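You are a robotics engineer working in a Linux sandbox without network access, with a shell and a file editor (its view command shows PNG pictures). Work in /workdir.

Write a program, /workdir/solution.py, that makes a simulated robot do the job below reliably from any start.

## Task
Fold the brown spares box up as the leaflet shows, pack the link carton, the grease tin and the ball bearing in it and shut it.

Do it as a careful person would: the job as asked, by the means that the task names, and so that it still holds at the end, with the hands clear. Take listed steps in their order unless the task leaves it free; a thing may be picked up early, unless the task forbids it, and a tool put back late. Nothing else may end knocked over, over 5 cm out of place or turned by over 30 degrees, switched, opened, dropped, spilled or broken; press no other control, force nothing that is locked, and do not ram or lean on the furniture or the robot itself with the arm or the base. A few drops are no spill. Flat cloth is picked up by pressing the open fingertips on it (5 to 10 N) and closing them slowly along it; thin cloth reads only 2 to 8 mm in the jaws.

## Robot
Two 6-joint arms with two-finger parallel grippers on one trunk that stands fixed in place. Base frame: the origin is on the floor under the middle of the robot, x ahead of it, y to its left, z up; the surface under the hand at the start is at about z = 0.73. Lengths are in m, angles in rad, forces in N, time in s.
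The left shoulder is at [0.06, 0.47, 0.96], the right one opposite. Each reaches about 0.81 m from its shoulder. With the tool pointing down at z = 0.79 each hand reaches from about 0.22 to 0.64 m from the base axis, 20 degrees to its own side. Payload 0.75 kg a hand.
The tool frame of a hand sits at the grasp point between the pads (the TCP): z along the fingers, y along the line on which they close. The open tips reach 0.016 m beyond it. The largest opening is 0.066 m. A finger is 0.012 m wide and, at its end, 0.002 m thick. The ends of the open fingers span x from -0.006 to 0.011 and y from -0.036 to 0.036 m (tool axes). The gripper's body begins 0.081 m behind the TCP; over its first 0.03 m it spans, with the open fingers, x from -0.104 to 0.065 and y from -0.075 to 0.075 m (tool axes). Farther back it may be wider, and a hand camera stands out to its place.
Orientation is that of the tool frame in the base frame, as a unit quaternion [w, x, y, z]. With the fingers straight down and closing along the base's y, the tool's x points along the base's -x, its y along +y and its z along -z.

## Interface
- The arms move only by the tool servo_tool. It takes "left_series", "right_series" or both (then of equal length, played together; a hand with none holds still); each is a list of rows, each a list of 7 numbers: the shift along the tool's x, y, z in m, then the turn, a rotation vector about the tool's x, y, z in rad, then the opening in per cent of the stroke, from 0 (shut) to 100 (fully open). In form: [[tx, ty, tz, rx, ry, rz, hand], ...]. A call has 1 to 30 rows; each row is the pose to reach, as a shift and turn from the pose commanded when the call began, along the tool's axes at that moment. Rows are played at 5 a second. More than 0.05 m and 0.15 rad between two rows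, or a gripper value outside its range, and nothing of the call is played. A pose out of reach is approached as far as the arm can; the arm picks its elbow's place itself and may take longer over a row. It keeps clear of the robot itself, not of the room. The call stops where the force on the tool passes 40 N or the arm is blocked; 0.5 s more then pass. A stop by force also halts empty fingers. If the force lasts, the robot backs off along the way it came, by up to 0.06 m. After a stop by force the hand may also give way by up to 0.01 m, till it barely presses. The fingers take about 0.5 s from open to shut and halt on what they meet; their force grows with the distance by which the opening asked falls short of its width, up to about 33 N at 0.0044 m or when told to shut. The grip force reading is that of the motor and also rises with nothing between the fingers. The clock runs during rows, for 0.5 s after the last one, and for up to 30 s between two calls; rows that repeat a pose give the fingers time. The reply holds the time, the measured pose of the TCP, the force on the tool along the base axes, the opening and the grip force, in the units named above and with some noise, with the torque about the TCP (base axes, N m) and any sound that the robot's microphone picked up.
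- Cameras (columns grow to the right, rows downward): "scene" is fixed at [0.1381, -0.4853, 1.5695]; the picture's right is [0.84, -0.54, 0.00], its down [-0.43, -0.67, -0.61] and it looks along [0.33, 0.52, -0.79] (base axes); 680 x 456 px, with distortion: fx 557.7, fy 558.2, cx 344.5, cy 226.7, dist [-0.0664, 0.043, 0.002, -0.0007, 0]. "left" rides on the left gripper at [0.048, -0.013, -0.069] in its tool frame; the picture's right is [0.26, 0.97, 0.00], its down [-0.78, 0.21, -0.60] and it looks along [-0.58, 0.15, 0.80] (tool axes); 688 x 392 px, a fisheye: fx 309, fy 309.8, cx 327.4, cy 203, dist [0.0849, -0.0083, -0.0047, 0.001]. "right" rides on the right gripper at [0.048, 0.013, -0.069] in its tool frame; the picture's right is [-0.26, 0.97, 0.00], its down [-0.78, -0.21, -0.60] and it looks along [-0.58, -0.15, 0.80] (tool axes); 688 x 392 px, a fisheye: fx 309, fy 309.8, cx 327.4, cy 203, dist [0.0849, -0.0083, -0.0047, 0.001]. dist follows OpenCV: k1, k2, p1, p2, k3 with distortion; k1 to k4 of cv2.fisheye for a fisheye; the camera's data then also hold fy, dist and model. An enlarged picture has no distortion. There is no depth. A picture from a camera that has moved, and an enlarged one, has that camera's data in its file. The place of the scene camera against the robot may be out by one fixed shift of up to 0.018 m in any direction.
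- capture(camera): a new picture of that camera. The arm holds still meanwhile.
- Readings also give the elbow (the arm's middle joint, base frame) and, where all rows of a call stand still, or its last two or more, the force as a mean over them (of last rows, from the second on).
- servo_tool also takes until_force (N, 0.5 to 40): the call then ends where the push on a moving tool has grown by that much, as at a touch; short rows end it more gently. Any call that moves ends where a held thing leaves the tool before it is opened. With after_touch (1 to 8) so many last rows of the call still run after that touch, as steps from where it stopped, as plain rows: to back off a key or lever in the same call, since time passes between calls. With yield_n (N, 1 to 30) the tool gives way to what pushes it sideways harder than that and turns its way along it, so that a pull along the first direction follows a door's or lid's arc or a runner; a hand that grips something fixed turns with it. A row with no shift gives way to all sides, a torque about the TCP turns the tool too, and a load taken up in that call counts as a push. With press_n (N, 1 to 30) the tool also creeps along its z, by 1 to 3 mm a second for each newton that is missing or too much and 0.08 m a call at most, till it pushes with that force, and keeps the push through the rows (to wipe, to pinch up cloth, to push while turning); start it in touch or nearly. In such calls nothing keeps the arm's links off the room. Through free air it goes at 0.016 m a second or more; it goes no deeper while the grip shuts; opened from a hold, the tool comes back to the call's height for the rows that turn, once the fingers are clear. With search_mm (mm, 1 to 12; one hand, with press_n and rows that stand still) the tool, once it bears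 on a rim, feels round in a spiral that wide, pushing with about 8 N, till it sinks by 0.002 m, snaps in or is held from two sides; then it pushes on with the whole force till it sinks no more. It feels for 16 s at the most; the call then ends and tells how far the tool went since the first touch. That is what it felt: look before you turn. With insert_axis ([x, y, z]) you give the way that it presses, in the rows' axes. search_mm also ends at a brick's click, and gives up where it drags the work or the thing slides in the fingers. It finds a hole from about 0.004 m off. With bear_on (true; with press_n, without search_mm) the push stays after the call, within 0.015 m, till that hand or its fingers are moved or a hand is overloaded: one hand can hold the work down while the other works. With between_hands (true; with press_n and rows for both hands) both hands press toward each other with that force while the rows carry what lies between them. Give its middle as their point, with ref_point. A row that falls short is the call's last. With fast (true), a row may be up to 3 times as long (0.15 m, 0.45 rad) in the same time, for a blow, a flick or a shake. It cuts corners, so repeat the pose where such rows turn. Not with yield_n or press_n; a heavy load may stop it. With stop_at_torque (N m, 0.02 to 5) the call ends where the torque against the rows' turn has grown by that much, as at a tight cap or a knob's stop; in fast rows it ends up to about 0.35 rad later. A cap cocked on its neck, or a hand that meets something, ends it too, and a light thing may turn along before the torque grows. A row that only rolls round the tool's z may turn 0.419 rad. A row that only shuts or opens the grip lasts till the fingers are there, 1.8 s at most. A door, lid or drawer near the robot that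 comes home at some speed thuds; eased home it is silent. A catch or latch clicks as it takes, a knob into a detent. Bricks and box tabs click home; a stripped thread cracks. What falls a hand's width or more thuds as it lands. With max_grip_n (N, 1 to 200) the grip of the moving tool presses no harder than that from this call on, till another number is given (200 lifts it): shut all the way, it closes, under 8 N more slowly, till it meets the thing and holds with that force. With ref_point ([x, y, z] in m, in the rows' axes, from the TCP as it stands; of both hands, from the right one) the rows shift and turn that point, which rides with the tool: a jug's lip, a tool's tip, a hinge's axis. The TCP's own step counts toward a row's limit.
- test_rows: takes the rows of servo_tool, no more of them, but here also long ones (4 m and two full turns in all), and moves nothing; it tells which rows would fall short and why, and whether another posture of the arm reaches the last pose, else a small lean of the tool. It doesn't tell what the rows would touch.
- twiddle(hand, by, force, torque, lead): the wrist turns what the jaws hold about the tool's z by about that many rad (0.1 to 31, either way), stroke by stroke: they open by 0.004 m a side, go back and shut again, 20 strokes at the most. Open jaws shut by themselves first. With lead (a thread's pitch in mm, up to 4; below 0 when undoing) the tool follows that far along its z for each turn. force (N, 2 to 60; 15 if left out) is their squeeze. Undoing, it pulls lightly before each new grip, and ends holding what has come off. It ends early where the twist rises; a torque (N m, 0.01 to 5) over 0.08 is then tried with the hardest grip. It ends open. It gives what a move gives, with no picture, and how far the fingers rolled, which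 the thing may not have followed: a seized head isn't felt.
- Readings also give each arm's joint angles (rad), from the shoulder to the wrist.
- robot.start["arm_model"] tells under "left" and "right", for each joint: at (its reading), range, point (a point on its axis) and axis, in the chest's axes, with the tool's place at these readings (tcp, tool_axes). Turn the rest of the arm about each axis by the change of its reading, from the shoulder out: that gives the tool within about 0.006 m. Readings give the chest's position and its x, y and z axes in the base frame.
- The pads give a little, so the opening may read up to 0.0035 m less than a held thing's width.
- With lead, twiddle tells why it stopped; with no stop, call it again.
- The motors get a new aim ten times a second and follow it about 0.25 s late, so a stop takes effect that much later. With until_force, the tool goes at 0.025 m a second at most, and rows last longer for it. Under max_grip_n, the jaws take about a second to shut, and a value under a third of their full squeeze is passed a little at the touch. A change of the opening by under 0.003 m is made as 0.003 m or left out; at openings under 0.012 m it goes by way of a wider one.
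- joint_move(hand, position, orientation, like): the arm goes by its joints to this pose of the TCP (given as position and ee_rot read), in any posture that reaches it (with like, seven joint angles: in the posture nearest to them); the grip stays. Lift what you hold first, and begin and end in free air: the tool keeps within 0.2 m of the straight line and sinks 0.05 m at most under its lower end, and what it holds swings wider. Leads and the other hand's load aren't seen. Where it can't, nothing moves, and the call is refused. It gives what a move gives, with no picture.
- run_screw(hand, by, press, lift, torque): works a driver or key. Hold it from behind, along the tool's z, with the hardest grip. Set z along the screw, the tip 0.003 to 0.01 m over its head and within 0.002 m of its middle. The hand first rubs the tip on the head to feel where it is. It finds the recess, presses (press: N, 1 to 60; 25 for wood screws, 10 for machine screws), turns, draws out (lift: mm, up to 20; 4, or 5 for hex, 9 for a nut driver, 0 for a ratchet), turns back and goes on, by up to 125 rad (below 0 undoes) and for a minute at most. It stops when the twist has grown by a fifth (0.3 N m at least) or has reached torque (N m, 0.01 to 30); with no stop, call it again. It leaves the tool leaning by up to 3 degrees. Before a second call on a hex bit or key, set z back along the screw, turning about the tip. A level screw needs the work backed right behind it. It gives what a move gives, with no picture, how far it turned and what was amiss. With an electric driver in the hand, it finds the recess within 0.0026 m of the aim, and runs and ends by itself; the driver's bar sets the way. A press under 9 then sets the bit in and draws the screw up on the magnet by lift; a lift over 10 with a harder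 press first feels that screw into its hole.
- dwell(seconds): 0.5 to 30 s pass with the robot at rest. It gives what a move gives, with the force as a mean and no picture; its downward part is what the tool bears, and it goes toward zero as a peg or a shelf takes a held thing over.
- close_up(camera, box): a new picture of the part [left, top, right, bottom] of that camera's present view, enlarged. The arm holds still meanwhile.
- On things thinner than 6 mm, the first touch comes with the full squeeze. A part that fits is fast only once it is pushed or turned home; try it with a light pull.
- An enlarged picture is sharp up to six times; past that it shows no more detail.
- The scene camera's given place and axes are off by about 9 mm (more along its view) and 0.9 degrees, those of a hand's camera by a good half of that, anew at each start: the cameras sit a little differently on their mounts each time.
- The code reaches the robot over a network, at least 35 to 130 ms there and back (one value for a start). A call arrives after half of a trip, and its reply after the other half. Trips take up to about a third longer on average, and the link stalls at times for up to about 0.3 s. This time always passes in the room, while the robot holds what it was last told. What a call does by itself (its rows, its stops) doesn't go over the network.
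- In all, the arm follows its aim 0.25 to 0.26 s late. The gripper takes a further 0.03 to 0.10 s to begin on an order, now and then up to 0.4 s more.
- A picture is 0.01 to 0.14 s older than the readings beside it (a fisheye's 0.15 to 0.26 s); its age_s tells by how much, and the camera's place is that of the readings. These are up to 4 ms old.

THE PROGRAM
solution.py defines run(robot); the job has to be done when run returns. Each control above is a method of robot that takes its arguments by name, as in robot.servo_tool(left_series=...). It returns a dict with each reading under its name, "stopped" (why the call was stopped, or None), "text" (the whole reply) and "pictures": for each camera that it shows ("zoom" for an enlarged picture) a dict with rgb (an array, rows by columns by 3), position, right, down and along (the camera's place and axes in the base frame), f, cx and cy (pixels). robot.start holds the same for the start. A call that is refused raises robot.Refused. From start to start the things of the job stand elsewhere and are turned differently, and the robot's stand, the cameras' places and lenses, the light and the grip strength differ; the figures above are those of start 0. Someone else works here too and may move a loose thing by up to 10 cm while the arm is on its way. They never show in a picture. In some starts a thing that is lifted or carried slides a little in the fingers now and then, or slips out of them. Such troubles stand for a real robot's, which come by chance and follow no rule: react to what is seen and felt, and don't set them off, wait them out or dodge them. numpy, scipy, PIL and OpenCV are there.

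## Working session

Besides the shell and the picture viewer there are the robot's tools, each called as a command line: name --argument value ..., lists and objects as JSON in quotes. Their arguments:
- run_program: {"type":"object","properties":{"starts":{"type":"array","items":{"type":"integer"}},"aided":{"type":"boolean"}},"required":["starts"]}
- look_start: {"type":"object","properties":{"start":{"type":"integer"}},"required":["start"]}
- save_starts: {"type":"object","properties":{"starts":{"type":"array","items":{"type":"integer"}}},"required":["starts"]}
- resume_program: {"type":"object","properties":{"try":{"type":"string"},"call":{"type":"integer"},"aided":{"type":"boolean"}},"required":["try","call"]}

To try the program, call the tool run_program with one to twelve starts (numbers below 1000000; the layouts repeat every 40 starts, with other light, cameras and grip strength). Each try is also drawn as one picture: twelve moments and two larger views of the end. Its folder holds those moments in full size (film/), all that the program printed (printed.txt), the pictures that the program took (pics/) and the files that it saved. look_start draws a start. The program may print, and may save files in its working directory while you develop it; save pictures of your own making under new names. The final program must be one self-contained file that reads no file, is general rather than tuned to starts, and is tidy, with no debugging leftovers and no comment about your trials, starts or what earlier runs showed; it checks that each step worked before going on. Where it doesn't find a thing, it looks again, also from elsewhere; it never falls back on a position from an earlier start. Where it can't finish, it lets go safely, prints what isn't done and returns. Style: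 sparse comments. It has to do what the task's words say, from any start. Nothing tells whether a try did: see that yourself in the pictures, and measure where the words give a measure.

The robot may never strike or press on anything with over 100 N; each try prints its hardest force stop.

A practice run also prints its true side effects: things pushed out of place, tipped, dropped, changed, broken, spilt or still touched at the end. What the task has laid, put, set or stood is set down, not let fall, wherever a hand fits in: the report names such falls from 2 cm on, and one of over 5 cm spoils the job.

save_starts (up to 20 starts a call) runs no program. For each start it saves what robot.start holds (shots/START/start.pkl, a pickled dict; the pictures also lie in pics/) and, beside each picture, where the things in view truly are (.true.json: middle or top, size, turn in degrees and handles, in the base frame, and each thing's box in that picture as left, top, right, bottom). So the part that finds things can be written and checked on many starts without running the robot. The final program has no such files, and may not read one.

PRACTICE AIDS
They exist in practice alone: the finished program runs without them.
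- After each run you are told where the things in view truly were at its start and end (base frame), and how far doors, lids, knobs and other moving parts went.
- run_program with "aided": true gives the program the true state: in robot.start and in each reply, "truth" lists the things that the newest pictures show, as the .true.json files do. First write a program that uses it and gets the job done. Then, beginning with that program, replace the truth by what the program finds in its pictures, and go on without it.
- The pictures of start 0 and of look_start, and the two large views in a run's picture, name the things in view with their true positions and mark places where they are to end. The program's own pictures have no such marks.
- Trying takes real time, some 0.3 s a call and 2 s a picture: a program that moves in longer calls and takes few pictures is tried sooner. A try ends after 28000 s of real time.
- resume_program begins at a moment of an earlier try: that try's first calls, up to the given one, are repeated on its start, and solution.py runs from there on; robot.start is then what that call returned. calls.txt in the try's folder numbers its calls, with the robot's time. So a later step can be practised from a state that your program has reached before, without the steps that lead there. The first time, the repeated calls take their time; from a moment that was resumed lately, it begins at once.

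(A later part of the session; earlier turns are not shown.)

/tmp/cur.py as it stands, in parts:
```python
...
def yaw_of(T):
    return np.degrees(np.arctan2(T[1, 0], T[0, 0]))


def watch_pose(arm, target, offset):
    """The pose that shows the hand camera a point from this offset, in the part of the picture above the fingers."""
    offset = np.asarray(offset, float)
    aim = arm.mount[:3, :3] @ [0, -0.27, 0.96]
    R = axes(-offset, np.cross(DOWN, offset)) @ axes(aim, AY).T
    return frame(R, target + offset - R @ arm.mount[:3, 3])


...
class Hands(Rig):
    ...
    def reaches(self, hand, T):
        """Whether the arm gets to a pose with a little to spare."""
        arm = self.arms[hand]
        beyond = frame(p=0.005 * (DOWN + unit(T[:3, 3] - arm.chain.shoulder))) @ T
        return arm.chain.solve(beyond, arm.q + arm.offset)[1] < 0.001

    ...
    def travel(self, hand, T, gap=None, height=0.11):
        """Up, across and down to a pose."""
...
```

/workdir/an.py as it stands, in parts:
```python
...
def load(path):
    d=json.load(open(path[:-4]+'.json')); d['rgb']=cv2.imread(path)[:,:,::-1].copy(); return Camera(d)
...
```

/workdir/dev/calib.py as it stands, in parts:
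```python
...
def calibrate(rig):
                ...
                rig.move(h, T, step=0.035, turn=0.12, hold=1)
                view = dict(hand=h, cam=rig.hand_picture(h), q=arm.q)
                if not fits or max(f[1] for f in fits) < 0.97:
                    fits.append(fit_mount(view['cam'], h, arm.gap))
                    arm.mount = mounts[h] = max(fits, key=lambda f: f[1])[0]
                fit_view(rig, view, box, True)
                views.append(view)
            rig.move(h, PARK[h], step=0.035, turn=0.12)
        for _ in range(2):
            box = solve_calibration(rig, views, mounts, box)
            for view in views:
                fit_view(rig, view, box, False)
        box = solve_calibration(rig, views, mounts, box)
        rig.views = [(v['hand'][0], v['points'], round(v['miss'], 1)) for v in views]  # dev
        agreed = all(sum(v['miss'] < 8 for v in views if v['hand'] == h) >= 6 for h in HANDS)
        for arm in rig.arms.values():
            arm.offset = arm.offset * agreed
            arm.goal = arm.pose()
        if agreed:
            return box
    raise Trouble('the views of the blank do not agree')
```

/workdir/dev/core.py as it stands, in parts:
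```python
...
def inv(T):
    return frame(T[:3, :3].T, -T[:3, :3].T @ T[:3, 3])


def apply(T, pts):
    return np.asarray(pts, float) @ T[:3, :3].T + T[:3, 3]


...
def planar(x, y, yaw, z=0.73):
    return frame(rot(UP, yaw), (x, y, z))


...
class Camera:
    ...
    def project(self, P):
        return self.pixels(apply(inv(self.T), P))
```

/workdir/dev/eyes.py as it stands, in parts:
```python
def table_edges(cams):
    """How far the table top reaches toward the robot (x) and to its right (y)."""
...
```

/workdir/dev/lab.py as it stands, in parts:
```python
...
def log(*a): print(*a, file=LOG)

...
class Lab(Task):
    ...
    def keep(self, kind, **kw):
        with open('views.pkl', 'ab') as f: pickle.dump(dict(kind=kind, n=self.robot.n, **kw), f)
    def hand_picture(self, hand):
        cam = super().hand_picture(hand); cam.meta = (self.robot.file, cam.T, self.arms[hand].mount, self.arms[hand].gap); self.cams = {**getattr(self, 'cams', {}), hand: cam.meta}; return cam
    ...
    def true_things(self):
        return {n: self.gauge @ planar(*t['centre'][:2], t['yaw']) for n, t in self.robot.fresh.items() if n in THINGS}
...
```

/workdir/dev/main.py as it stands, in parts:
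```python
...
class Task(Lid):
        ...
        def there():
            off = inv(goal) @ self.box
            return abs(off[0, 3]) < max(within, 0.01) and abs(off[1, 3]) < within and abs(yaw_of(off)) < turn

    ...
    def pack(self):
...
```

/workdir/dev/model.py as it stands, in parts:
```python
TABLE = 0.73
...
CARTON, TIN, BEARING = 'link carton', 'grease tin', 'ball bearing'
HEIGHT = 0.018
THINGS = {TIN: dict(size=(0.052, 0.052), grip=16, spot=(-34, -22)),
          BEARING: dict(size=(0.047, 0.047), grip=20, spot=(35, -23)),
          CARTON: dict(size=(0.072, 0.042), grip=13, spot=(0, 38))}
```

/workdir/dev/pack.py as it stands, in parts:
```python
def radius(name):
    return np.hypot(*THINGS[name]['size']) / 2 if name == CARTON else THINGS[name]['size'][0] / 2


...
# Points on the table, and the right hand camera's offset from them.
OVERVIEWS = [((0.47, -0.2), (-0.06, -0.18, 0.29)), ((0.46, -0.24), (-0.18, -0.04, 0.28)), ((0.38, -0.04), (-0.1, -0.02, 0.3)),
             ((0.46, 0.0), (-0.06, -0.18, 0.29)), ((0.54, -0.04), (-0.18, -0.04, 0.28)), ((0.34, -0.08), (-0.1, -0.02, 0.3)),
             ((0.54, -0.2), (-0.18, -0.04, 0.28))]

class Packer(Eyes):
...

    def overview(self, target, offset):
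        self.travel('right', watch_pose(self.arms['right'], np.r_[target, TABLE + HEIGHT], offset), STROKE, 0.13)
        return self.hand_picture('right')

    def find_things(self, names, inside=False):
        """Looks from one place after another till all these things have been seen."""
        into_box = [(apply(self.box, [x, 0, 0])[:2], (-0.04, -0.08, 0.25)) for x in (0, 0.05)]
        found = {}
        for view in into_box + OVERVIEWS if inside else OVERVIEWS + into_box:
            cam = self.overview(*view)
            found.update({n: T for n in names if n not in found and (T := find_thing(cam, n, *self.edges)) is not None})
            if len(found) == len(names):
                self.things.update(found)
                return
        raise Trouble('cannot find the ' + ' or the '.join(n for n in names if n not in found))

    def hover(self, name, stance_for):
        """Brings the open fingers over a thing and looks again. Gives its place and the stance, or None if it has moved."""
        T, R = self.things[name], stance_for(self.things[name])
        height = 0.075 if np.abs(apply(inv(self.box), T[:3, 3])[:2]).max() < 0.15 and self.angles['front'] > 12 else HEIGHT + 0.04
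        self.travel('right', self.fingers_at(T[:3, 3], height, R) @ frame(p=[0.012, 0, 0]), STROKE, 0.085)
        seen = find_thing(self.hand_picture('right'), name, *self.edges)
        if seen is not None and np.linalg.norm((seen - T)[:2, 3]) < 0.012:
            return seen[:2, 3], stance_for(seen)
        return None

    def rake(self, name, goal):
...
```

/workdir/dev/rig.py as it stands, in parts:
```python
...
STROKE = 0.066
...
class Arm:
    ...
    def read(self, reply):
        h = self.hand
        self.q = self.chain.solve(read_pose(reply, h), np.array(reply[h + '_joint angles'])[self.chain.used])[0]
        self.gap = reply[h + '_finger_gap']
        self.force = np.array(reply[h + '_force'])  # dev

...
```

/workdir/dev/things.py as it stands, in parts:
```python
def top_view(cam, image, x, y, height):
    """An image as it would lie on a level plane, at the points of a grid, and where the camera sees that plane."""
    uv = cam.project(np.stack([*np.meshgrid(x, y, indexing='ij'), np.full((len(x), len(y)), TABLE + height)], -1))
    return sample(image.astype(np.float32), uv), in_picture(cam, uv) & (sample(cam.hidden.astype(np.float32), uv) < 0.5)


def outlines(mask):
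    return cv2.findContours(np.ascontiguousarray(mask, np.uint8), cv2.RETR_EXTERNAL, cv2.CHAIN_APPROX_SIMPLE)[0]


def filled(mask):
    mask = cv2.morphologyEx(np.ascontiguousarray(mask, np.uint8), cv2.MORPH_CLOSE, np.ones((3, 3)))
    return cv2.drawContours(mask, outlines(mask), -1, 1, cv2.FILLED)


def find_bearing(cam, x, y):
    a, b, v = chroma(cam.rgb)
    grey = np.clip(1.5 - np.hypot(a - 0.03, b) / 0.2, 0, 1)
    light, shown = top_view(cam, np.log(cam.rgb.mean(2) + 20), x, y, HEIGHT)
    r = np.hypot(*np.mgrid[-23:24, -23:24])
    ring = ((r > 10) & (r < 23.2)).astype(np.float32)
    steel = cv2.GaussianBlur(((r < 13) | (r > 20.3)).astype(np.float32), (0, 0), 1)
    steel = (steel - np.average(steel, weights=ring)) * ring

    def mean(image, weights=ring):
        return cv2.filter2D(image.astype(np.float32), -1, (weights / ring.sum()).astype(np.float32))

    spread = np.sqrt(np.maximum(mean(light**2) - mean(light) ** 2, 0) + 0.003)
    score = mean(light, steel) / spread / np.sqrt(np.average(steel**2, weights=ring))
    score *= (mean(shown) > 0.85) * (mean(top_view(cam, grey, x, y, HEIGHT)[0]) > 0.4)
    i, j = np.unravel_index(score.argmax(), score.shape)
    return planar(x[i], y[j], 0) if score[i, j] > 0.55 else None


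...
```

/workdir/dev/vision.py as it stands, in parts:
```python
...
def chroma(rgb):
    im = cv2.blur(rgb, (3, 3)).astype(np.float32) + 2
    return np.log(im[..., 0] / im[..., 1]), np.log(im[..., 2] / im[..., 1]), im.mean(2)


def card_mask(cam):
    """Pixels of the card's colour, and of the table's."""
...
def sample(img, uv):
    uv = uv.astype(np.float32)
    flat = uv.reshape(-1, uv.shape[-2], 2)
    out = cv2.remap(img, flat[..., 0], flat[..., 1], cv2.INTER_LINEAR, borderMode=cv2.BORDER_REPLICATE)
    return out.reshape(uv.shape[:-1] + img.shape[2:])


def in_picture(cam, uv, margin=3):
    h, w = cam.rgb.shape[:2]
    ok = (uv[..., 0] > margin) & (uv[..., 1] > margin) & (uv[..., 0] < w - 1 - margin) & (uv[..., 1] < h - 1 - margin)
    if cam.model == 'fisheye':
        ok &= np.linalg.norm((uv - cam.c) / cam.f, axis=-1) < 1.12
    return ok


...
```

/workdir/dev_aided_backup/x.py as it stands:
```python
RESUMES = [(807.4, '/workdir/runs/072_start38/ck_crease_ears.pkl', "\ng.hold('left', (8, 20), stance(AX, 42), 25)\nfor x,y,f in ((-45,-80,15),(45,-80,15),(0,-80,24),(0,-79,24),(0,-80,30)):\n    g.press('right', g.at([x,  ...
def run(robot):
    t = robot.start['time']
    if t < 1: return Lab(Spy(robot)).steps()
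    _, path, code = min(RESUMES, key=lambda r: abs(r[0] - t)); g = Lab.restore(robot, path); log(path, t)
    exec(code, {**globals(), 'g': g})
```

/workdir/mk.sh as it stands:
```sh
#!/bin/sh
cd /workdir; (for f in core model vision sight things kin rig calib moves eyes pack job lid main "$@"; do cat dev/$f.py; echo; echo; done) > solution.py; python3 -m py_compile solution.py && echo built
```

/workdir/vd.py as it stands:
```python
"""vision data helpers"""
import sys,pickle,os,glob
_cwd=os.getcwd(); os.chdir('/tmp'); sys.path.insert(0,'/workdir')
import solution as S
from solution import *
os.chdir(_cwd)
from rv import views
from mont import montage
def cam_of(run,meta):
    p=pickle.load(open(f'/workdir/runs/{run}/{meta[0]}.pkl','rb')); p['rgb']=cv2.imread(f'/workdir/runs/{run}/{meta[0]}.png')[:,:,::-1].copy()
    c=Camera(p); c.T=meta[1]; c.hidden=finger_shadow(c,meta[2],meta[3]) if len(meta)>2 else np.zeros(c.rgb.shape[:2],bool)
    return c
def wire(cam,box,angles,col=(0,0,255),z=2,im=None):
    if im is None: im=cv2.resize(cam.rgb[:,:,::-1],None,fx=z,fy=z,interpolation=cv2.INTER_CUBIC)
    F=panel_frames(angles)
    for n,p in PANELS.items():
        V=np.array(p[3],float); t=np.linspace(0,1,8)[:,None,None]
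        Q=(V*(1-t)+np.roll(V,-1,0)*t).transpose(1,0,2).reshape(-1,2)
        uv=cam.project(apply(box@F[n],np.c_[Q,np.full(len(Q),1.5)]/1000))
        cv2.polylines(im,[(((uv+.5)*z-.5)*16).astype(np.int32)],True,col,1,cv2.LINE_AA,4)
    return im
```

```bash
cd /workdir; python3 - <<'E'
s=open('dev/things.py').read()
i=s.index('def find_bearing')
s=s[:i]+'''def mean_over(image, area, weights=1):
    return cv2.filter2D(image.astype(np.float32), -1, (area * weights / area.sum()).astype(np.float32))


def peak(score, x, y, least):
    i, j = np.unravel_index(score.argmax(), score.shape)
    return planar(x[i], y[j], 0) if score[i, j] > least else None


def find_bearing(cam, x, y):
    """Two bright rings with a dark one between them."""
    a, b, v = chroma(cam.rgb)
    grey = top_view(cam, np.clip(1.5 - np.hypot(a - 0.03, b) / 0.2, 0, 1), x, y, HEIGHT)[0]
    light, shown = top_view(cam, np.log(cam.rgb.mean(2) + 20), x, y, HEIGHT)
    r = np.hypot(*np.mgrid[-23:24, -23:24])
    ring = (r > 10) & (r < 23.2)
    steel = cv2.GaussianBlur(((r < 13) | (r > 20.3)).astype(np.float32), (0, 0), 1)
    steel -= steel[ring].mean()
    spread = np.sqrt(np.maximum(mean_over(light**2, ring) - mean_over(light, ring) ** 2, 0) + 0.003)
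    score = mean_over(light, ring, steel) / spread / steel[ring].std()
    return peak(score * (mean_over(shown, ring) > 0.85) * (mean_over(grey, ring) > 0.4), x, y, 0.55)


def find_tin(cam, x, y):
    """A round rim about a green band, with print in the middle."""
    top, shown = top_view(cam, np.log(cam.rgb + 20), x, y, HEIGHT)
    gx, gy = np.gradient(cv2.GaussianBlur(top, (0, 0), 1), axis=(0, 1))
    steep = (gx**2 + gy**2).sum(-1) + 0.015**2
    u, v = np.mgrid[-27:28, -27:28]
    r, phi = np.hypot(u, v), np.arctan2(v, u)
    rim = np.abs(r - 26) < 1
    score = mean_over((gx**2 - gy**2).sum(-1) / steep, rim, np.cos(2 * phi))
    score += mean_over(2 * (gx * gy).sum(-1) / steep, rim, np.sin(2 * phi))
    green = mean_over(top[..., 1] > top[..., 0] + 0.02, np.abs(r - 22) < 2) > 0.8
    printed = mean_over(np.sqrt(steep), r < 15) > 0.025
    return peak(score * green * printed * (mean_over(shown, rim) > 0.85), x, y, 0.62)


def find_carton(cam, x, y):
    """A yellow patch of the right size."""
    a, b, v = chroma(cam.rgb)
    table = card_mask(cam)[1] & ~cam.hidden
    a0, b0, v0 = (np.median(c[table]) for c in (a, b, v)) if table.any() else (-0.2, -0.2, 100)
    yellow = (b0 - b) * (a > min(a0 + 0.15, -0.02)) * (v > 0.2 * v0)
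    views = [np.multiply(*top_view(cam, yellow, x, y, height)).T for height in (0.002, HEIGHT)]
    best, size = (6, None), np.array(THINGS[CARTON]['size']) * 1000
    for level in (0.28, 0.42, 0.63):
        for outline in outlines(filled(views[0] > level) & filled(views[1] > level)):
            (i, j), (length, width), yaw = cv2.minAreaRect(outline)
            miss = np.abs(np.sort([length, width])[::-1] + 1 - size).max()
            if miss < best[0] and cv2.contourArea(outline) > 0.84 * length * width:
                best = (miss, planar(x[0] + i / 1000, y[0] + j / 1000, yaw + 90 * (length < width)))
    return best[1]


def find_thing(cam, name, near, right):
    """Where a thing lies on the table, if the picture shows all of it."""
    find = {BEARING: find_bearing, TIN: find_tin, CARTON: find_carton}[name]
    return find(cam, np.arange(near - 0.03, near + 0.5, 0.001), np.arange(right - 0.03, 0.3, 0.001))
'''
open('dev/things.py','w').write(s)
def sub(f,a,b,c=1):
    s=open(f).read(); assert a in s,(f,a); open(f,'w').write(s.replace(a,b) if c==0 else s.replace(a,b,c))
sub('dev/pack.py','''OVERVIEWS = [((0.47, -0.2), (-0.06, -0.18, 0.29)), ((0.46, -0.24), (-0.18, -0.04, 0.28)), ((0.38, -0.04), (-0.1, -0.02, 0.3)),
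             ((0.46, 0.0), (-0.06, -0.18, 0.29)), ((0.54, -0.04), (-0.18, -0.04, 0.28)), ((0.34, -0.08), (-0.1, -0.02, 0.3)),
             ((0.54, -0.2), (-0.18, -0.04, 0.28))]''','''OVERVIEWS = [((0.46, -0.22), (-0.06, -0.2, 0.31)), ((0.46, -0.24), (-0.18, -0.04, 0.28)), ((0.38, -0.04), (-0.1, -0.02, 0.3)),
             ((0.46, 0.0), (-0.06, -0.18, 0.29)), ((0.54, -0.04), (-0.18, -0.04, 0.28)), ((0.34, -0.08), (-0.1, -0.02, 0.3)),
             ((0.54, -0.2), (-0.18, -0.04, 0.28)), ((0.38, -0.2), (0.0, -0.16, 0.28))]''')
sub('dev/pack.py','''    def overview(self, target, offset):
        self.travel('right', watch_pose(self.arms['right'], np.r_[target, TABLE + HEIGHT], offset), STROKE, 0.13)
        return self.hand_picture('right')
''','''    def overview(self, T):
        self.travel('right', T, STROKE, 0.13)
        return self.hand_picture('right')
''')
sub('dev/pack.py','''        for view in into_box + OVERVIEWS if inside else OVERVIEWS + into_box:
            cam = self.overview(*view)
''','''        for target, offset in into_box + OVERVIEWS if inside else OVERVIEWS + into_box:
            view = watch_pose(self.arms['right'], np.r_[target, TABLE + HEIGHT], offset)
            if not self.reaches('right', view):
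                continue
            cam = self.overview(view)
''')
E
grep -n "overview(" dev/*.py; ./mk.sh lab x; cat > /tmp/tin3.py <<'E'
import sys; sys.path.insert(0,'/workdir'); import os; os.chdir('/workdir')
from vd import *
import collections
data=pickle.load(open('/tmp/thingdata.pkl','rb'))[int(sys.argv[1])::2]
E=collections.defaultdict(list)
for run,n,kind,name,meta,things,box,edges in data:
    c=cam_of(run,meta)
    for nm in ([name] if kind=='thing' else things):
        T=things[nm]; r=radius(nm)
        uv=c.project(T[:3,3]+np.array([[r*np.cos(a),r*np.sin(a),0.018] for a in np.arange(0,6.28,.3)])); vis=(in_picture(c,uv)&(sample(c.hidden.astype(np.float32),uv[None])[0]<.5)).all()
        F=find_thing(c,nm,*edges); inbox=np.abs(apply(inv(box),T[:3,3])[:2]).max()<0.08
        if F is None:
            if vis: print('missed',run,n,kind,nm,T[:2,3].round(2),'inbox'*int(inbox))
            continue
        d=np.r_[(F-T)[:2,3]*1000,((yaw_of(F)-yaw_of(T)+90)%180-90)*(nm==CARTON)]
        if np.abs(d).max()>8: print('off',run,n,kind,nm,d.round(1),T[:2,3].round(2))
        else: E[nm].append(d)
for k in sorted(E): print(k,len(E[k]),np.mean(E[k],0).round(1),np.std(E[k],0).round(1))
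E
(python3 /tmp/tin3.py 0 > /tmp/t0.txt &  python3 /tmp/tin3.py 1 > /tmp/t1.txt; wait); cat /tmp/t0.txt /tmp/t1.txt
```

```text
dev/lab.py:113:    def overview(self, *a):
dev/lab.py:114:        self.robot.fresh = {}; cam = super().overview(*a)
dev/main.py:57:        self.edges = table_edges([self.overview(*view) for view in OVERVIEWS[1::-1]])
dev/pack.py:51:    def overview(self, T):
dev/pack.py:63:            cam = self.overview(view)
built
missed 091_start45 612 things link carton [ 0.5  -0.15] 
missed 091_start45 616 things link carton [ 0.5  -0.15] 
missed 091_start45 624 things link carton [ 0.5  -0.15] 
missed 091_start45 628 things link carton [ 0.5  -0.15] 
off 091_start48 497 thing link carton [-25.1  -5.6  -1.5] [ 0.37 -0.21]
off 100_start58 62 thing link carton [50.2  3.   0.8] [ 0.4  -0.15]
ball bearing 217 [0.1 1.4 0. ] [2.  1.4 0. ]
grease tin 200 [-0.2  1.2  0. ] [2.  1.4 0. ]
link carton 224 [-0.6  0.7  0.1] [2.2 1.6 0.6]
missed 078_start9 511 things grease tin [ 0.37 -0.06] inbox
missed 091_start45 626 things link carton [ 0.5  -0.15] 
missed 091_start48 468 things link carton [ 0.31 -0.22] 
off 100_start51 70 thing link carton [17.  -8.6 -0.1] [ 0.57 -0.16]
ball bearing 198 [0.1 1.5 0. ] [2.1 1.4 0. ]
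grease tin 202 [-0.2  1.2  0. ] [2.  1.3 0. ]
link carton 211 [-0.6  0.7  0.1] [2.4 1.5 0.5]
```

```bash
cd /workdir; python3 - <<'E'
def sub(f,a,b,c=1):
    s=open(f).read(); assert a in s,(f,a); open(f,'w').write(s.replace(a,b) if c==0 else s.replace(a,b,c))
sub('dev/pack.py','''    def overview(self, T):
        self.travel('right', T, STROKE, 0.13)
        return self.hand_picture('right')
''','''    def overviews(self, views):
        """One picture after another, from those of these places that the right hand can reach."""
        for target, offset in views:
            T = watch_pose(self.arms['right'], np.r_[target, TABLE + HEIGHT], offset)
            if self.reaches('right', T):
                self.travel('right', T, STROKE, 0.13)
                self.robot.fresh = {}  # dev
                yield self.hand_picture('right')
''')
sub('dev/pack.py','''        for target, offset in into_box + OVERVIEWS if inside else OVERVIEWS + into_box:
            view = watch_pose(self.arms['right'], np.r_[target, TABLE + HEIGHT], offset)
            if not self.reaches('right', view):
                continue
            cam = self.overview(view)
''','''        for cam in self.overviews(into_box + OVERVIEWS if inside else OVERVIEWS + into_box):
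''')
sub('dev/main.py','table_edges([self.overview(*view) for view in OVERVIEWS[1::-1]])','table_edges(self.overviews(OVERVIEWS[1::-1]))')
sub('dev/lab.py','''    def overview(self, *a):
        self.robot.fresh = {}; cam = super().overview(*a)
        if 'gauge' in self.__dict__: self.keep('things', cam=cam.meta, things=self.true_things(), box=self.box)
        return cam
''','''    def overviews(self, *a):
        for cam in super().overviews(*a):
            if 'gauge' in self.__dict__: self.keep('things', cam=cam.meta, things=self.true_things(), box=self.box)
            yield cam
''')
E
grep -n "^\[6[0-9] \|^\[7[0-9] " runs/100_start58/log.txt runs/100_start51/log.txt | cut -c1-170; grep "^\[49[0-9] " runs/091_start48/log.txt | cut -c1-170; cat dev/main.py dev/job.py dev/lid.py
```

```text
runs/100_start58/log.txt:5:[60 98s] rake link carton [ 0.456 -0.147] [ 0.42 -0.23]
runs/100_start58/log.txt:6:[69 109s]     shove miss [3. 9.] F [ 2.6  1.4 -1.7]
runs/100_start58/log.txt:7:[72 113s] rake grease tin [ 0.57  -0.137] [ 0.53 -0.23]
runs/100_start51/log.txt:4:[68 110s]     found after 12 calls
runs/100_start51/log.txt:5:[68 110s] rake link carton [ 0.623 -0.19 ] [ 0.53 -0.24]
runs/100_start51/log.txt:6:[70 114s] MOVED? link carton from [ 0.623 -0.19 ] true [0.579, -0.149, 0.739]
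[493 988s]     found after 6 calls
[493 988s] packing: astray [] outside ['link carton'] 2 3 245
[497 992s] MOVED? link carton from [ 0.313 -0.221] true [0.37, -0.213, 0.739]
# Where the box stands for each stage so that both arms reach: y, and how y changes with the box's x.
PLACES = dict(prising=(0.16, 0.7), sides=(0.15, -0.3), front=(0.108, -0.75), packing=(-0.035, -0.3), lid=(-0.112, 0.9), wings=(-0.12, -0.3))
SIGNS = {'-': -1, '+': 1}
# How each panel is prised up: closing direction, a point of its crease, the way out to its edge, its length, the hand's tilt and roll.
PRISING = {'bend': (AY, (0, -136.6), -AY, 53.4, 12, 36), 'flap': (AY, (0, 300), AY, 40, 0, 42),
           **{'side' + end: (AX, (81.5 * s, 0), s * AX, 50.1, 0, 42) for end, s in SIGNS.items()},
           **{'wing' + end: (AX, (77 * s, 235), s * AX, 41.6, 0, 42) for end, s in SIGNS.items()}}
WALLED = {'side-': 89, 'side+': 89, 'fear-': 90, 'fear+': 90, 'front': 89.5, 'bend': 179}


class Task(Lid):
    def survey(self, focus=0):
        """Takes the hands off the box and looks at it."""
        holding = self.holder and self.holder[0]
        self.attempt(self.park, *[h for h in HANDS if h != holding])
        self.attempt(self.let_go)
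        self.look(focus)

    def insist(self, what, done, act, focus=0, tries=3):
        """Repeats a step till the pictures show that it has worked."""
        for attempt in range(tries):
            if done():
                return
            self.note(f'{what} #{attempt}')
            self.attempt(act, attempt)
            self.survey(focus)
        if not done():
            raise Trouble(f'could not {what}')

    def place(self, stage, within=0.008, turn=3):
        y, slope = PLACES[stage]
        x = max(0.408, self.edges[0] + 0.078)
        goal = planar(x, y + slope * (x - 0.39), 0)

        def there():
            off = inv(goal) @ self.box
            return abs(off[0, 3]) < max(within, 0.01) and abs(off[1, 3]) < within and abs(yaw_of(off)) < turn

        self.insist('slide the box to its place', there, lambda _: self.drag(goal), 140 * (y < 0), 5)

    def prise(self, name):
        on_lid = name[0] in 'wf'

        def act(attempt):
            self.place('lid' if on_lid else 'prising', 0.012, 4)
            self.hoped = {name: 13 if name == 'bend' else 25}
            self.pry(*PRISING[name], (2.7, 3.1, 2.3)[attempt % 3])

        self.insist(f'prise up the {name}', lambda: self.angles[name] > (5 if name == 'bend' else 15), act, 160 * on_lid, 6)

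    def least(self, kind):
        return min(self.angles[kind + end] for end in SIGNS)

    def begin(self):
        self.box = calibrate(self)
        self.angles, self.hoped, self.loose, self.things = hinges(dict.fromkeys(RANGES, 0.0)), {}, list(RANGES), {}
        self.edges = table_edges(self.overviews(OVERVIEWS[1::-1]))
        self.stow()
        self.survey()

    def raise_panels(self):
        self.place('prising')
        for name in ('bend', 'side-', 'side+'):
            self.prise(name)

    def fold_sides(self):
        for end, s in SIGNS.items():
            def act(attempt):
                self.prise('side' + end)
                self.place('sides', 0.016)
                self.hold('right', (-22 * s, -50), stance(-AX, 42), gap=STROKE)
                self.hoped = {'side' + end: 92, 'bear' + end: -38, 'fear' + end: -38}
                self.fold_up('side' + end, 20, stance(AX, 22 if s > 0 else 14, 8 * s), STROKE, min(154 + 4 * attempt, 162), 6)

            self.insist('fold a side up', lambda: self.angles['side' + end] > 84, act, tries=4)

    def fold_ears(self):
        def ears(hand, kind):
            for end in SIGNS:
                if self.angles[kind + end] < 55:
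                    self.hoped.update({kind + end: 70, 'side' + end: self.angles['side' + end] - 7})
                    self.fold_ear(hand, kind + end)

        def back(_):
            self.place('sides', 0.016)
            self.hold('right', (0, -56), stance(-AX, 43), 18)
            ears('left', 'bear')

        def front(_):
            self.place('front')
            self.hold('left', (0, 28), stance(AX, 38), 18)
            ears('right', 'fear')

        def upright(_):
            self.place('front', 0.014)
            self.hold('right', (0, -40), stance(-AX, 38), 18)
            for name in ('side-', 'side+'):
                if self.angles[name] < 86:
                    self.hoped[name] = 92
                    self.nudge(name)

        self.insist('fold the back ears in', lambda: self.least('bear') > 55, back, tries=4)
        self.insist('fold the front ears in', lambda: self.least('fear') > 55, front, tries=4)
        self.insist('set the sides upright', lambda: self.least('side') > 85, upright)

    def fold_front(self):
        def crease(_):
            self.prise('bend')
            self.place('front', 0.014)
            self.hoped = dict(bend=68)
            self.crease_inner()

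        def lift(_):
            self.place('front', 0.012, 15)
            self.hold('left', (8, 20), stance(AX, 42), 25)
            self.hoped = {'front': 34, 'bend': 50, 'side-': 80, 'side+': 80}
            self.lift_front()

        def roll(_):
            self.place('front', 0.014, 15)
            self.hold('left', (8, 20), stance(AX, 42), 25)
            self.hoped = WALLED
            self.roll_in() if self.angles['front'] < 75 else self.straddle_wall()
            self.seat_wall()
            self.press_wall()

        self.insist('crease the inner wall', lambda: self.angles['bend'] > 52, crease)
        self.insist('raise the front wall', lambda: self.angles['front'] > 15, lift)
        self.clicks = 0
        self.insist('roll the inner wall in', lambda: self.angles['front'] > 78 and self.clicks >= 2, roll, tries=4)
        self.angles = hinges({**self.angles, **WALLED})
        self.loose = [name for name in self.loose if name not in WALLED]

    def crease_ears(self):
        def pinch(_):
            self.place('front', 0.02, 6)
            self.grip_front()
            for name in ('bear-', 'bear+'):
                if self.angles[name] < 86:
                    self.hoped[name] = 91
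                    self.pinch_ear(name)
            self.park('left')
            self.release_front()

        self.insist('crease the back ears', lambda: self.least('bear') > 86, pinch)

    def pack(self):
        def off_spot(name):
            return np.linalg.norm(apply(inv(self.box), self.things[name][:3, 3])[:2] * 1000 - THINGS[name]['spot'])

        def inside(name):
            return np.abs(apply(inv(self.box), self.things[name][:3, 3])[:2]).max() < 0.075

        self.stow()
        self.survey()
        for _ in range(10):
            self.place('packing', 0.012)
            self.find_things(THINGS, any(map(inside, THINGS)))
            astray = [name for name in THINGS if inside(name) and off_spot(name) > 14]
            outside = [name for name in THINGS if not inside(name)]
            self.note(f'packing: astray {astray} outside {outside} ' + ' '.join(f'{off_spot(n):.0f}' for n in THINGS))
            if astray:
                self.attempt(self.rake, astray[0], apply(self.box, np.r_[THINGS[astray[0]]['spot'], 0] / 1000)[:2])
            elif outside:
                self.stow(outside)
                self.attempt(self.put_in, outside[0])
            else:
                return
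            self.survey(60)
        raise Trouble('could not pack all three things')

    def raise_lid_panels(self):
        self.place('lid')
        for name in ('wing-', 'wing+', 'flap'):
            self.prise(name)

    def fold_lid_panels(self):
        for end, s in (('+', 1), ('-', -1)):
            def act(attempt):
                self.prise('wing' + end)
                self.place('wings', 0.014)
                self.hold('right', (-25 * s, 173), stance(AX, -22), 20, 0.03)
                self.hoped = {'wing' + end: 95}
                self.fold_up('wing' + end, 254, stance(AX, 20 if s > 0 else 10, 7 * s), STROKE, min(166 + 3 * attempt, 172), 0.5 + attempt)

            self.insist('fold a wing up', lambda: self.angles['wing' + end] > 90, act, 160, 4)

        def flap(attempt):
            self.prise('flap')
            self.place('wings', 0.014)
            self.hold('right', (0, 170), stance(AX, -23), 20, 0.045)
            self.hoped = dict(flap=66)
            self.fold_up('flap', 0, stance(AY, 0, 20), 0.04, 120 + 8 * attempt)

        self.insist('fold the flap up', lambda: self.angles['flap'] > 52, flap, 160)

    def shut(self):
        def rise():
            return self.angles['back'] + self.angles['lid']

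        def act(_):
            if rise() > 158:
                self.hoped = dict(back=89, lid=91)
                self.press('right', self.at([0, -50, 54], stance(AY, 25)), 6, 0.0)
                return self.lift_off('right')
            if rise() < 8:
                self.place('wings', 0.014)
            self.grip_front(-33, 43)
            if rise() < 8:
                self.hoped = dict(back=13)
                self.lift_lid()
                self.look(160, ['left'], ['back', 'lid'])
            self.swing_lid()
            self.angles.update(back=90, lid=62)
            self.look(0, ['right'], ['back', 'lid'])
            self.angles.update(back=53, lid=35)
            self.hoped = dict(back=89, lid=91)
            self.tuck()
            self.lift_off('right')
            self.move('left', frame(p=self.force([0, 0.03, 0])) @ self.arms['left'].goal)

        self.loose = ['back', 'lid', 'flap', 'wing-', 'wing+']
        self.insist('shut the lid', lambda: rise() > 172 and self.angles['back'] > 76, act, 60)
CREASE = 0.0016


class Job(Packer):
    def fold_up(self, name, along, R, gap, top, wait=0):
        """Over-bends a panel that already stands off the table. CREASE is a crease's torque per degree of the bend."""
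        _, hinge, axis, outline, _ = PANELS[name]
        out = np.array([-axis[1], axis[0]])
        width = np.max((np.array(outline) - hinge) @ out)
        k, now = int(np.sign(R[:2, 1] @ out)), self.angles[name]

        def row(a, extra=0.7):
            spot = hinge + np.abs(axis) * along + out * (width - min(10 / np.sin(np.radians(min(a, 90))), 22))
            load = min(CREASE * a, 0.0034 * (a - now)) * 1000 / (width - 5) + extra * np.clip(a - 135, 0, 14)
            push = panel_frames({name: a})[name][:3, 2] * max(load, 0)
            return self.against(name, {name: a}, spot, R, k, gap, level=a < 90), gap, self.force(push)

        self.travel('left', frame(p=self.force([*out * 0.014, 0])) @ row(now)[0], gap)
        self.work('left', [row(a) for a in np.linspace(now, min(top, 110), 7)], step=0.01)
        self.work('left', [row(a) for a in np.linspace(min(top, 120), top, 4)], step=0.008, hold=1)
        if wait:
            self.take(self.robot.dwell(seconds=wait))
        self.peek('top', 'left', k, 0.35, (0, 0 if name[0] == 's' else 240, 20))
        self.work('left', [row(a, 0) for a in np.linspace(top - 20, top - 55, 3)] + [(row(top - 85)[0], gap, None)], step=0.014)

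    def nudge(self, name):
        """Pushes a side that has sagged outward back upright."""
        s = 1 if name[-1] == '+' else -1

        def row(a, load):
            return self.against(name, {name: a}, (s * 120, 20), stance(AX, 30 if s > 0 else 15, 2 * s), s, 0.04), 0.04, self.force([-s * load, 0, 0])

        clear = row(self.angles[name] - 16, 0)
        self.travel('left', clear[0], 0.04)
        self.work('left', [row(91, 2)], step=0.008, hold=3)
        self.work('left', [clear], step=0.008)

    def fold_ear(self, hand, name, top=140):
        """A pad pushes the ear in near the floor, where it hardly leans on the side; then the shut fingers over-bend it."""
        s, end = (1 if name[-1] == '+' else -1), (1 if name[0] == 'b' else -1)
        sense = int(ACROSS[hand][0])

        def row(a, load=1.0):
            angles = {**self.angles, name: a}
            late = np.clip((a - 40) / 50, 0, 1)
            R = stance(ACROSS[hand], 25 if hand == 'left' else 40, -sense * (2 + 14 * late * (s > 0)))
            gap = 0.03 * np.clip((115 - a) / 30, 0, 1)
            spot = (s * np.interp(a, (-40, 0, 70), (96, 92, 105)), end * (129 - 6 * late))
            T = self.against(name, angles, spot, R, s * sense * (a < 85), gap, level=True)
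            return T, gap, self.force(panel_frames(angles)[name][:3, 2] * load * np.clip((a - now) / 50, 0, 1.5))

        now = self.angles[name]
        self.travel(hand, frame(p=self.force([s * 0.008, 0, 0])) @ row(now)[0], 0.046)
        self.work(hand, [row(a) for a in np.linspace(now, top, 12)], step=0.012, hold=2)
        self.peek('top', hand)
        self.work(hand, [(row(a, 0)[0], 0.0, None) for a in (115, 90)], step=0.016)
        self.move(hand, frame(p=self.force([0, end * 0.02, 0])) @ self.arms[hand].goal)

    def pinch_ear(self, name, tilt=25):
        """One finger takes the ear round till it can be squeezed flat against its side."""
        s, R = (1 if name[-1] == "+" else -1), stance(AX, tilt)

        def row(a):
            gap = (9 + 46 * np.sin(np.radians(a))) / 1000
            return self.against(name, {**self.angles, name: a}, (s * 100, 128), R, -s, gap, level=True), gap, None

        first = row(self.angles[name] - 12)
        self.travel('left', first[0], first[1])
        self.work('left', [row(a) for a in (85, 105, 125, 145)], step=0.012)
        self.work('left', [(self.at([s * 78, 41, 20], R), 0.0, None)], step=0.008, hold=8, grip=10)
        self.peek('pinched', 'left', 0, 0.3, (0, 80, 30))
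        self.work('left', [row(a) for a in (145, 120, 100, 80)], step=0.014)

    def crease_inner(self, x=-28, tilt=0):
        """Bends the inner wall's two stiff creases while the front wall is held flat."""
        def row(bend, lean, gap, reach, load, pull):
            angles = dict(top=0.7 * bend, inner=0.3 * bend)
            T = self.against('inner', angles, (x, -reach), stance(AY, tilt, -lean), -1, gap)
            return T, gap, self.force(panel_frames(angles)['inner'][:3, :3] @ [0, -pull, load])

        self.hold('left', (12, -110), stance(AX, 42), 25)
        edge = on_panel('inner', 0, -190, self.angles, 0) * 1000
        R = stance(AY, tilt, -44)
        self.travel('right', self.at([x, edge[1] - 9, 12], R, -1, 0.06), 0.06)
        self.settle('right', self.at([x, edge[1] - 7, 2.5], R, -1, 0.06))
        under = self.at([x, -170, 2.5], R, -1, 0.06), 0.06, None
        path = [(30, 48, 0.055, 159, 4, 0), (43, 48, 0.045, 160, 8, 4), (56, 48, 0.036, 161, 9, 5), (70, 48, 0.032, 162, 9, 5), (85, 48, 0.03, 163, 9, 5),
                (100, 48, 0.03, 164, 9, 5), (120, 48, 0.03, 166, 9, 5), (135, 48, 0.028, 168, 9, 5)]
        self.work('right', [under] + [row(*p) for p in path], step=0.008, hold=2)
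        self.peek('top', 'right', -1, 0.3, (0, -100, 30))
        self.work('right', [row(bend, 48, 0.03, 172, 0, 0) for bend in (110, 80, 55)], step=0.012)

    def lift_front(self, x=-10, tilt=20, top=76):
        """Takes the upright inner wall between the fingers and pulls the front wall off the table by it."""
        bend, inner = self.angles['bend'], self.angles['inner']

        def row(front, gap, load):
            slope = bend + front * (98 - bend) / top
            angles = dict(front=front, top=slope - front - inner, inner=inner)
            p = on_panel('inner', x, -170, angles) * 1000
            return self.at(p, stance(AY, tilt, slope - 90)), gap, self.force(panel_frames(angles)['front'][:3, 2] * load)

        start = row(self.angles['front'], 0.03, 0)[0]
        self.travel('right', start @ frame(p=[0, 0, -0.035]), 0.03)
        self.work('right', [(start, 0.03, None)], step=0.012)
        self.work('right', [(start, 0.0, None)], hold=4, grip=20)
        self.work('right', [row(a, 0.0, 5) for a in np.linspace(10, top, 6)], step=0.008, hold=1)
        self.peek('lift', 'right', 0, 0.3, (0, -100, 30))
        self.work('right', [row(a, 0.0, 0) for a in (60, 38)], step=0.012)
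        self.work('right', [row(38, 0.04, 0)], hold=1)
        self.move('right', row(38, 0.04, 0)[0] @ frame(p=[0, 0, -0.04]))

    def roll_in(self, x=-25, tilt=25):
        """The upper finger leans the inner wall over, the lower one stands the front up behind it; then they squeeze."""
        def row(front, slope, lean, spare, load):
            bend = slope - front
            angles = dict(front=front, top=min(0.8 * bend, 92), inner=max(0.2 * bend, bend - 92))
            F, R = panel_frames(angles), stance(AY, tilt * (1 - lean / 48), -lean)
            tip = on_panel('inner', x, -178, angles, 0)
            wall = (apply(F['front'], [[x / 1000, y, 0] for y in np.linspace(-0.138, -0.09, 49)]) - tip) @ R
            gap = np.clip(-wall[wall[:, 2] < max(wall[0, 2] + 1e-4, 0), 1].min() + spare / 1000, 0, STROKE)
            return self.against('inner', angles, (x, -178), R, 1, gap), gap, self.force(load)

        front, slope = self.angles['front'], self.angles['front'] + self.angles['bend']
        first = row(front, slope, 48, 30, (0, 0, 0))
        self.clicks = 0
        self.travel('right', frame(p=self.force([0, -0.012, 0.012 * (slope > 130)])) @ first[0], first[1])
        start = [(front + 10, 122, 25, 1), (50, 140, 15, 2), (54, 154, 8, 3)]
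        self.work('right', [first] + [row(max(f, front), max(a, slope), 48, spare, (0, 2, -down)) for f, a, spare, down in start], step=0.01)
        path = [(56, 157, 48, 0, (0, 3, -2)), (72, 159, 48, 0, (0, 4, -1)), (87, 163, 46, 0, (0, 5, 0)), (88, 178, 38, 0, (0, 4, -2)), (88, 195, 27, 0, (0, 4, -5)),
                (89, 215, 14, 0, (0, 3, -6)), (89, 238, 4, 0, (0, 3, -3)), (90, 258, 2, 0, (0, 3, 0)), (90, 270, 1, -2, (0, 3, 0))]
        for f, a, *rest in path:
            self.work('right', [row(max(f, front), max(a, slope), *rest)], step=0.008, hold=1)
            a in (163, 215, 270) and self.peek(str((f, a)), 'right', 1, 0.3, (0, -80, 40))

    def straddle_wall(self, x=-25, tilt=25):
        """Takes the rolled wall between the fingers afresh."""
        R = stance(AY, tilt, -1)
        self.travel('right', self.at([x, -91, 66], R, -1, 0.045), 0.045)
        self.work('right', [(self.at([x, -91, 21], R, -1, 0.045), 0.045, None), (self.at([x, -88, 21], R, -1, 0.008), 0.008, None)], step=0.008, hold=1)

    def seat_wall(self, tilt=25):
        """Rocks the squeezed wall, so that the inner one slides down and its tabs find their slots."""
        low = self.tip('right', -1)
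        for lean in (1, 6, 11, 4, -3, -8, -13, -16):
            T = self.at([low[0], -88, low[2]], stance(AY, tilt, -lean), -1, self.arms['right'].gap)
            if self.clicks < 2 and self.reaches('right', T):
                self.work('right', [(T, 0.0, self.force([0, 0, 4 * min(lean, 0) / 5]))], hold=2, turn=0.04)
        self.work('right', [(self.arms['right'].goal, 0.025, None)], hold=2)
        self.move('right', self.arms['right'].goal @ frame(p=[0, 0, -0.06]))
        self.peek('out', 'right', 1, 0.3, (0, -80, 40))

    def press_wall(self):
        """Presses the rolled wall down over each tab, and then square."""
        for x, force in ((-45, 15), (45, 15), (0, 29)):
            self.press('right', self.at([x, -81, 53], stance(AY, 25)), force, 0.0)
            self.lift_off('right')
class Lid(Job):
    def lift_lid(self, top=56):
        """Takes the flap between the fingers and pulls the back wall and the lid off the table by it."""
        def row(rise, gap, load=0.0):
            flap = min(self.angles['flap'], 104 - rise)
            angles = dict(back=0.85 * rise, lid=0.15 * rise, flap=flap)
            p = on_panel('flap', 0, 322, angles) * 1000
            return self.at(p, stance(AY, 10, 90 - rise - flap)), gap, self.force(panel_frames(angles)['lid'][:3, 2] * load)

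        self.travel('left', row(0, 0.03)[0] @ frame(p=[0, 0, -0.035]), 0.03)
        self.work('left', [row(0, 0.03)], step=0.012, hold=1)
        self.work('left', [row(0, 0)], hold=4, grip=12)
        self.work('left', [row(a, 0, 1.5) for a in np.linspace(8, top, 6)], step=0.012, hold=2)
        self.peek('lifted', 'left', 0, 0.45, (0, 120, 60))
        self.work('left', [row(a, 0) for a in np.linspace(top - 10, 24, 3)], step=0.015)
        self.work('left', [row(22, 0.03)], hold=1)
        self.move('left', self.arms['left'].goal @ frame(p=[0, 0, -0.04]))

    def lid_row(self, rise, load=1.5, gap=0.04):
        back = min(0.72 * rise, 90)
        angles = dict(back=back, lid=rise - back)
        R = stance(AX, np.interp(rise, (20, 50, 130, 165, 180), (60, 66, 60, 50, 43)))
        T = self.against('lid', angles, (0, np.interp(rise, (20, 60, 125, 150), (280, 262, 250, 228))), R, 0, gap)
        return T, gap, self.force(panel_frames(angles)['lid'][:3, 2] * load)

    def swing_lid(self):
        """Gets under the raised lid and carries it over, till it leans on the fingers above the box."""
        rise = np.clip(self.angles['back'] + self.angles['lid'], 16, 115)
        first = self.lid_row(rise, 0)
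        self.travel('left', frame(p=self.force([0, 0.05, 0])) @ first[0], 0.04)
        self.work('left', [first] + [self.lid_row(r) for r in (28, 38, 50, 60, 75, 90, 105, 122) if r > rise], step=0.015, hold=1)
        self.peek('122', 'left', 0, 0.45, (0, 60, 60))
        self.release_front()
        self.move('left', self.lid_row(138), self.lid_row(152), step=0.01, hold=1)

    def tuck(self):
        """One right finger keeps the lid down, the other bends the springy flap in; the left hand stands behind the box."""
        def tips(gape, flap):
            angles = dict(back=90, lid=90 - gape, flap=flap)
            return on_panel('lid', 0, 272, angles, 0) * 1000, on_panel('flap', 0, 321, angles, 0) * 1000

        def row(upper, lower, load=0.0, down=1.5):
            _, y, z = upper - lower
            gap = np.hypot(y, z) / 1000
            return self.at(lower, stance(AY, 0, -np.degrees(np.arctan2(z, y))), -1, gap), gap, self.force([0, load, -down])

        def both(*path, **options):
            self.play({'right': [row(*tips(gape, flap), load) for gape, flap, load in path],
                       'left': [(stop, 0.05, self.force([0, -load, 0])) for _, _, load in path]}, step=0.005, turn=0.06, hold=1, **options)

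        now = self.angles['flap']
        first = row(*tips(28, now - 10))
        self.travel('right', frame(p=UP * 0.02) @ first[0], first[1], 0.16)
        self.move('right', row(*tips(23, now)), step=0.008, hold=1)
        self.peek('engaged', 'right', 0, 0.3, (0, -20, 60))
        stop = self.against('back', dict(back=90), (0, 126), stance(AX, 48), 0, 0.05)
        self.move('left', frame(p=self.force([0, 0.02, 0.02])) @ self.arms['left'].goal, frame(p=self.force([0, 0.025, 0.045])) @ stop,
                  frame(p=self.force([0, 0.02, 0])) @ stop, gap=0.05)
        self.move('left', stop, step=0.008, hold=1)
        self.peek('behind', 'left', 0, 0.3, (0, -20, 60))
        load = 2.5
        both((21, 85, 1.5), (19, 100, 2), (18, 112, load))
        for _ in range(4):
            short = self.tip('left')[1] - self.tip('right', -1)[1] - (91.3 - tips(18, 112)[1][1])
            self.peek(f'short {short:.1f}', 'right', -1, 0.3, (0, -20, 60))
            if short < 2:
                break
            load += min(0.5 * short, 2.5)
            both((18, 112, load))
        both((13, 108, load), (9.5, 104, load))
        self.peek('tuck', 'right', -1, 0.3, (0, -20, 60))
        rest = np.array([0, -86, 57])
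        self.play({'right': [row(tips(gape, 90)[0], rest, 0, 3) for gape in (7, 0)], 'left': [(stop, None, None)] * 2}, step=0.005, turn=0.06, hold=2)
        self.peek('shut', 'right', 1, 0.3, (0, -20, 60))
```

```bash
cd /workdir; python3 - <<'E'
def sub(f,a,b,c=1):
    s=open(f).read(); assert a in s,(f,a); open(f,'w').write(s.replace(a,b) if c==0 else s.replace(a,b,c))
sub('dev/pack.py','''        seen = find_thing(self.hand_picture('right'), name, *self.edges)
        if seen is not None and np.linalg.norm((seen - T)[:2, 3]) < 0.012:
            return seen[:2, 3], stance_for(seen)
        return None
''','''        for _ in range(2):
            seen = find_thing(self.hand_picture('right'), name, *self.edges)
            if seen is None or np.linalg.norm((seen - T)[:2, 3]) > 0.012:
                return None
        return seen[:2, 3], stance_for(seen)
''')
sub('dev/pack.py','''and looks again. Gives its place and the stance, or None if it has moved."""''','''and sees that it still lies there. Gives its place and the stance, or None."""''')
E
./mk.sh lab x; cat dev/x.py; for s in 51 52 53 55 58 59 61 62; do echo "== $s"; tail -7 runs/100_start$s/log.txt | grep -v "fit\|checkpoint" | cut -c1-200; done; ls runs/100_start58/film
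```

```text
built
RESUMES = [(539.8, '/workdir/runs/091_start43/ck_274.pkl', 'pass')]
def run(robot):
    t = robot.start['time']
    if t < 1: return Lab(Spy(robot)).steps()
    _, path, code = min(RESUMES, key=lambda r: abs(r[0] - t)); g = Lab.restore(robot, path); log(path, t)
    try: exec(code, {**globals(), "g": g})
    except Exception as e: print(repr(e))
== 51
[778 1547s]   peek behind tip [ 1.3 92.5 36.4] F [-3.2  3.5  0.9] gap 50 |  | off -1 -3 0.0
[780 1550s]   peek short -1.1 tip [ -0.4 -68.8  80.3] F [ 1.  -2.8  1.5] gap 29 | flap=116 lid=73 | off -1 -3 0.0
[782 1552s]   peek tuck tip [ -1.7 -72.8  57.6] F [ 0.  -0.4  2. ] gap 32 | flap=112 lid=80 | off -2 -4 -0.3
[784 1556s]   peek shut tip [ -0.5 -47.8  51.8] F [-2.3 -2.7  0.4] gap 38 | back=88 flap=88 lid=92 | off -1 -4 -0.4
[793 1575s]   look (0.406 -0.129 -3) WRONG back:82/88 flap:105/88 wing-:111/95 |  | off -1 -4 -0.4
== 52
[661 1398s]   peek behind tip [ 1.4 92.8 37.3] F [-3.3  3.8  0.5] gap 50 |  | off 0 -0 0.1
[663 1401s]   peek short 0.6 tip [ -0.1 -69.2  79.6] F [ 0.8 -3.3  3.4] gap 29 | flap=108 lid=73 | off 0 -1 0.1
[665 1403s]   peek tuck tip [ -0.7 -73.1  57.4] F [ 1.4 -1.5  1.8] gap 33 | lid=80 | off 0 -2 -0.2
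[667 1407s]   peek shut tip [ -1.1 -49.   51. ] F [-2.8 -2.6  1.1] gap 37 | back=88 flap=87 lid=93 | off -0 -3 -0.3
[676 1426s]   look (0.417 -0.136 -0) WRONG lid:88/93 flap:63/87 wing-:107/95 |  | off -0 -3 -0.4
== 53
[753 1512s]   peek behind tip [ 1.6 93.  35.7] F [-2.4  5.2  1. ] gap 50 |  | off 2 0 -0.1
[755 1515s]   peek short 0.5 tip [ -0.8 -68.8  79.7] F [-0.2 -2.7  2.7] gap 30 | flap=111 lid=72 | off 2 -1 -0.1
[757 1517s]   peek tuck tip [ -0.9 -73.3  56.1] F [ 1.1 -2.4  2. ] gap 34 | flap=108 lid=80 | off 2 -2 -0.2
[759 1521s]   peek shut tip [ -1.7 -48.8  51.4] F [-2.2 -2.1  0.9] gap 38 | flap=89 lid=91 | off 1 -3 -0.4
[768 1540s]   look (0.417 -0.136 0) WRONG lid:86/91 flap:110/89 wing-:108/95 |  | off 2 -3 -0.5
== 55
[765 1574s]   peek behind tip [ 0.5 91.1 37.2] F [-2.9  4.1  1.9] gap 50 |  | off -0 0 0.2
[767 1577s]   peek short 0.0 tip [  0.3 -69.3  82.1] F [ 0.  -2.8  3.3] gap 29 | flap=110 lid=72 | off -0 -0 0.1
[769 1579s]   peek tuck tip [  0.1 -73.5  56. ] F [ 0.4 -1.   1.9] gap 32 | flap=105 lid=81 | off -0 -1 0.0
[771 1582s]   peek shut tip [ -1.2 -49.1  50.8] F [-3.1 -2.4  0.3] gap 38 | flap=88 lid=92 | off -1 -2 0.0
[780 1602s]   look (0.409 -0.135 -2) WRONG flap:107/88 wing-:110/95 | back=88 | off -1 -2 -0.0
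== 58
[699 1409s]   peek behind tip [ 2.5 92.4 36.4] F [-2.2  2.9  1. ] gap 50 |  | off -3 -1 -0.2
[701 1411s]   peek short -0.9 tip [  0.  -68.4  81.8] F [ 1.  -2.5  1.8] gap 29 | flap=115 lid=71 | off -3 -2 -0.0
[703 1413s]   peek tuck tip [ -0.5 -73.4  58.1] F [ 1.7 -1.9  2.3] gap 32 | flap=110 lid=79 | off -3 -3 -0.0
[705 1417s]   peek shut tip [ -2.7 -48.6  51.6] F [-2.4 -2.   2.2] gap 38 | flap=90 lid=90 | off -3 -4 -0.3
[714 1436s]   look (0.415 -0.135 -3) WRONG flap:108/89 wing-:109/95 POSE [ 3.1 -1.7] -0.1 | back=87 bear-=90 | off -3 -4 -0.3
== 59
[727 1511s]   peek behind tip [ 1.1 91.9 36.3] F [-3.3  4.1  1.2] gap 50 |  | off 1 -0 0.4
[729 1514s]   peek short -1.5 tip [ -1.4 -68.1  81.2] F [ 0.2 -3.2  2.8] gap 29 | flap=113 lid=72 | off 2 -1 0.6
[731 1515s]   peek tuck tip [ -1.5 -72.7  57.8] F [ 0.7 -1.3  2.1] gap 33 | flap=107 lid=79 | off 1 -2 0.3
[733 1519s]   peek shut tip [ -2.1 -48.3  52. ] F [-3.1 -2.5  1.5] gap 39 | back=89 flap=89 lid=91 | off 1 -3 0.1
[742 1538s]   look (0.413 -0.143 -0) WRONG back:83/88 flap:110/87 wing-:105/95 POSE [ 0.4 -3.7] -0.5 |  | off 2 -3 0.0
== 61
[797 1646s]   peek behind tip [ 0.4 91.5 35. ] F [-2.6  4.2  1.3] gap 50 |  | off 1 -2 0.1
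[799 1648s]   peek short -0.3 tip [ -0.4 -69.8  82.6] F [-1.1 -2.7  2.5] gap 31 | flap=114 lid=72 | off 1 -3 0.0
[801 1651s]   peek tuck tip [ -0.6 -74.7  56.5] F [ 0.4 -1.5  1.5] gap 33 | flap=108 lid=81 | off 1 -3 -0.0
[803 1654s]   peek shut tip [ -1.5 -49.2  52. ] F [-3.8 -1.8  2.1] gap 38 | back=88 flap=88 lid=92 | off 1 -5 -0.3
[812 1674s]   look (0.410 -0.130 -1) WRONG flap:106/87 wing-:109/95 |  | off 1 -5 -0.3
== 62
[665 1361s]   peek behind tip [ 0.7 92.  37.2] F [-3.1  5.   0.9] gap 50 |  | off 1 -1 0.1
[667 1364s]   peek short 1.2 tip [  0.5 -70.   80.4] F [ 2.3 -1.6  2.3] gap 29 | flap=113 lid=72 | off 1 -2 0.2
[669 1366s]   peek tuck tip [ -0.2 -74.3  56. ] F [ 1.  -2.2  2.4] gap 34 | flap=109 lid=80 | off 1 -3 0.2
[671 1370s]   peek shut tip [ -1.3 -49.3  50.5] F [-3.3 -2.9  1.1] gap 37 | flap=88 lid=92 | off 0 -4 0.1
[680 1389s]   look (0.414 -0.136 0) WRONG flap:109/88 wing-:107/95 | back=88 | off 0 -4 0.1
00_0s.png
01_43s.png
02_94s.png
03_136s.png
04_222s.png
05_312s.png
06_507s.png
07_709s.png
08_873s.png
09_1027s.png
10_1274s.png
11_1436s.png
```

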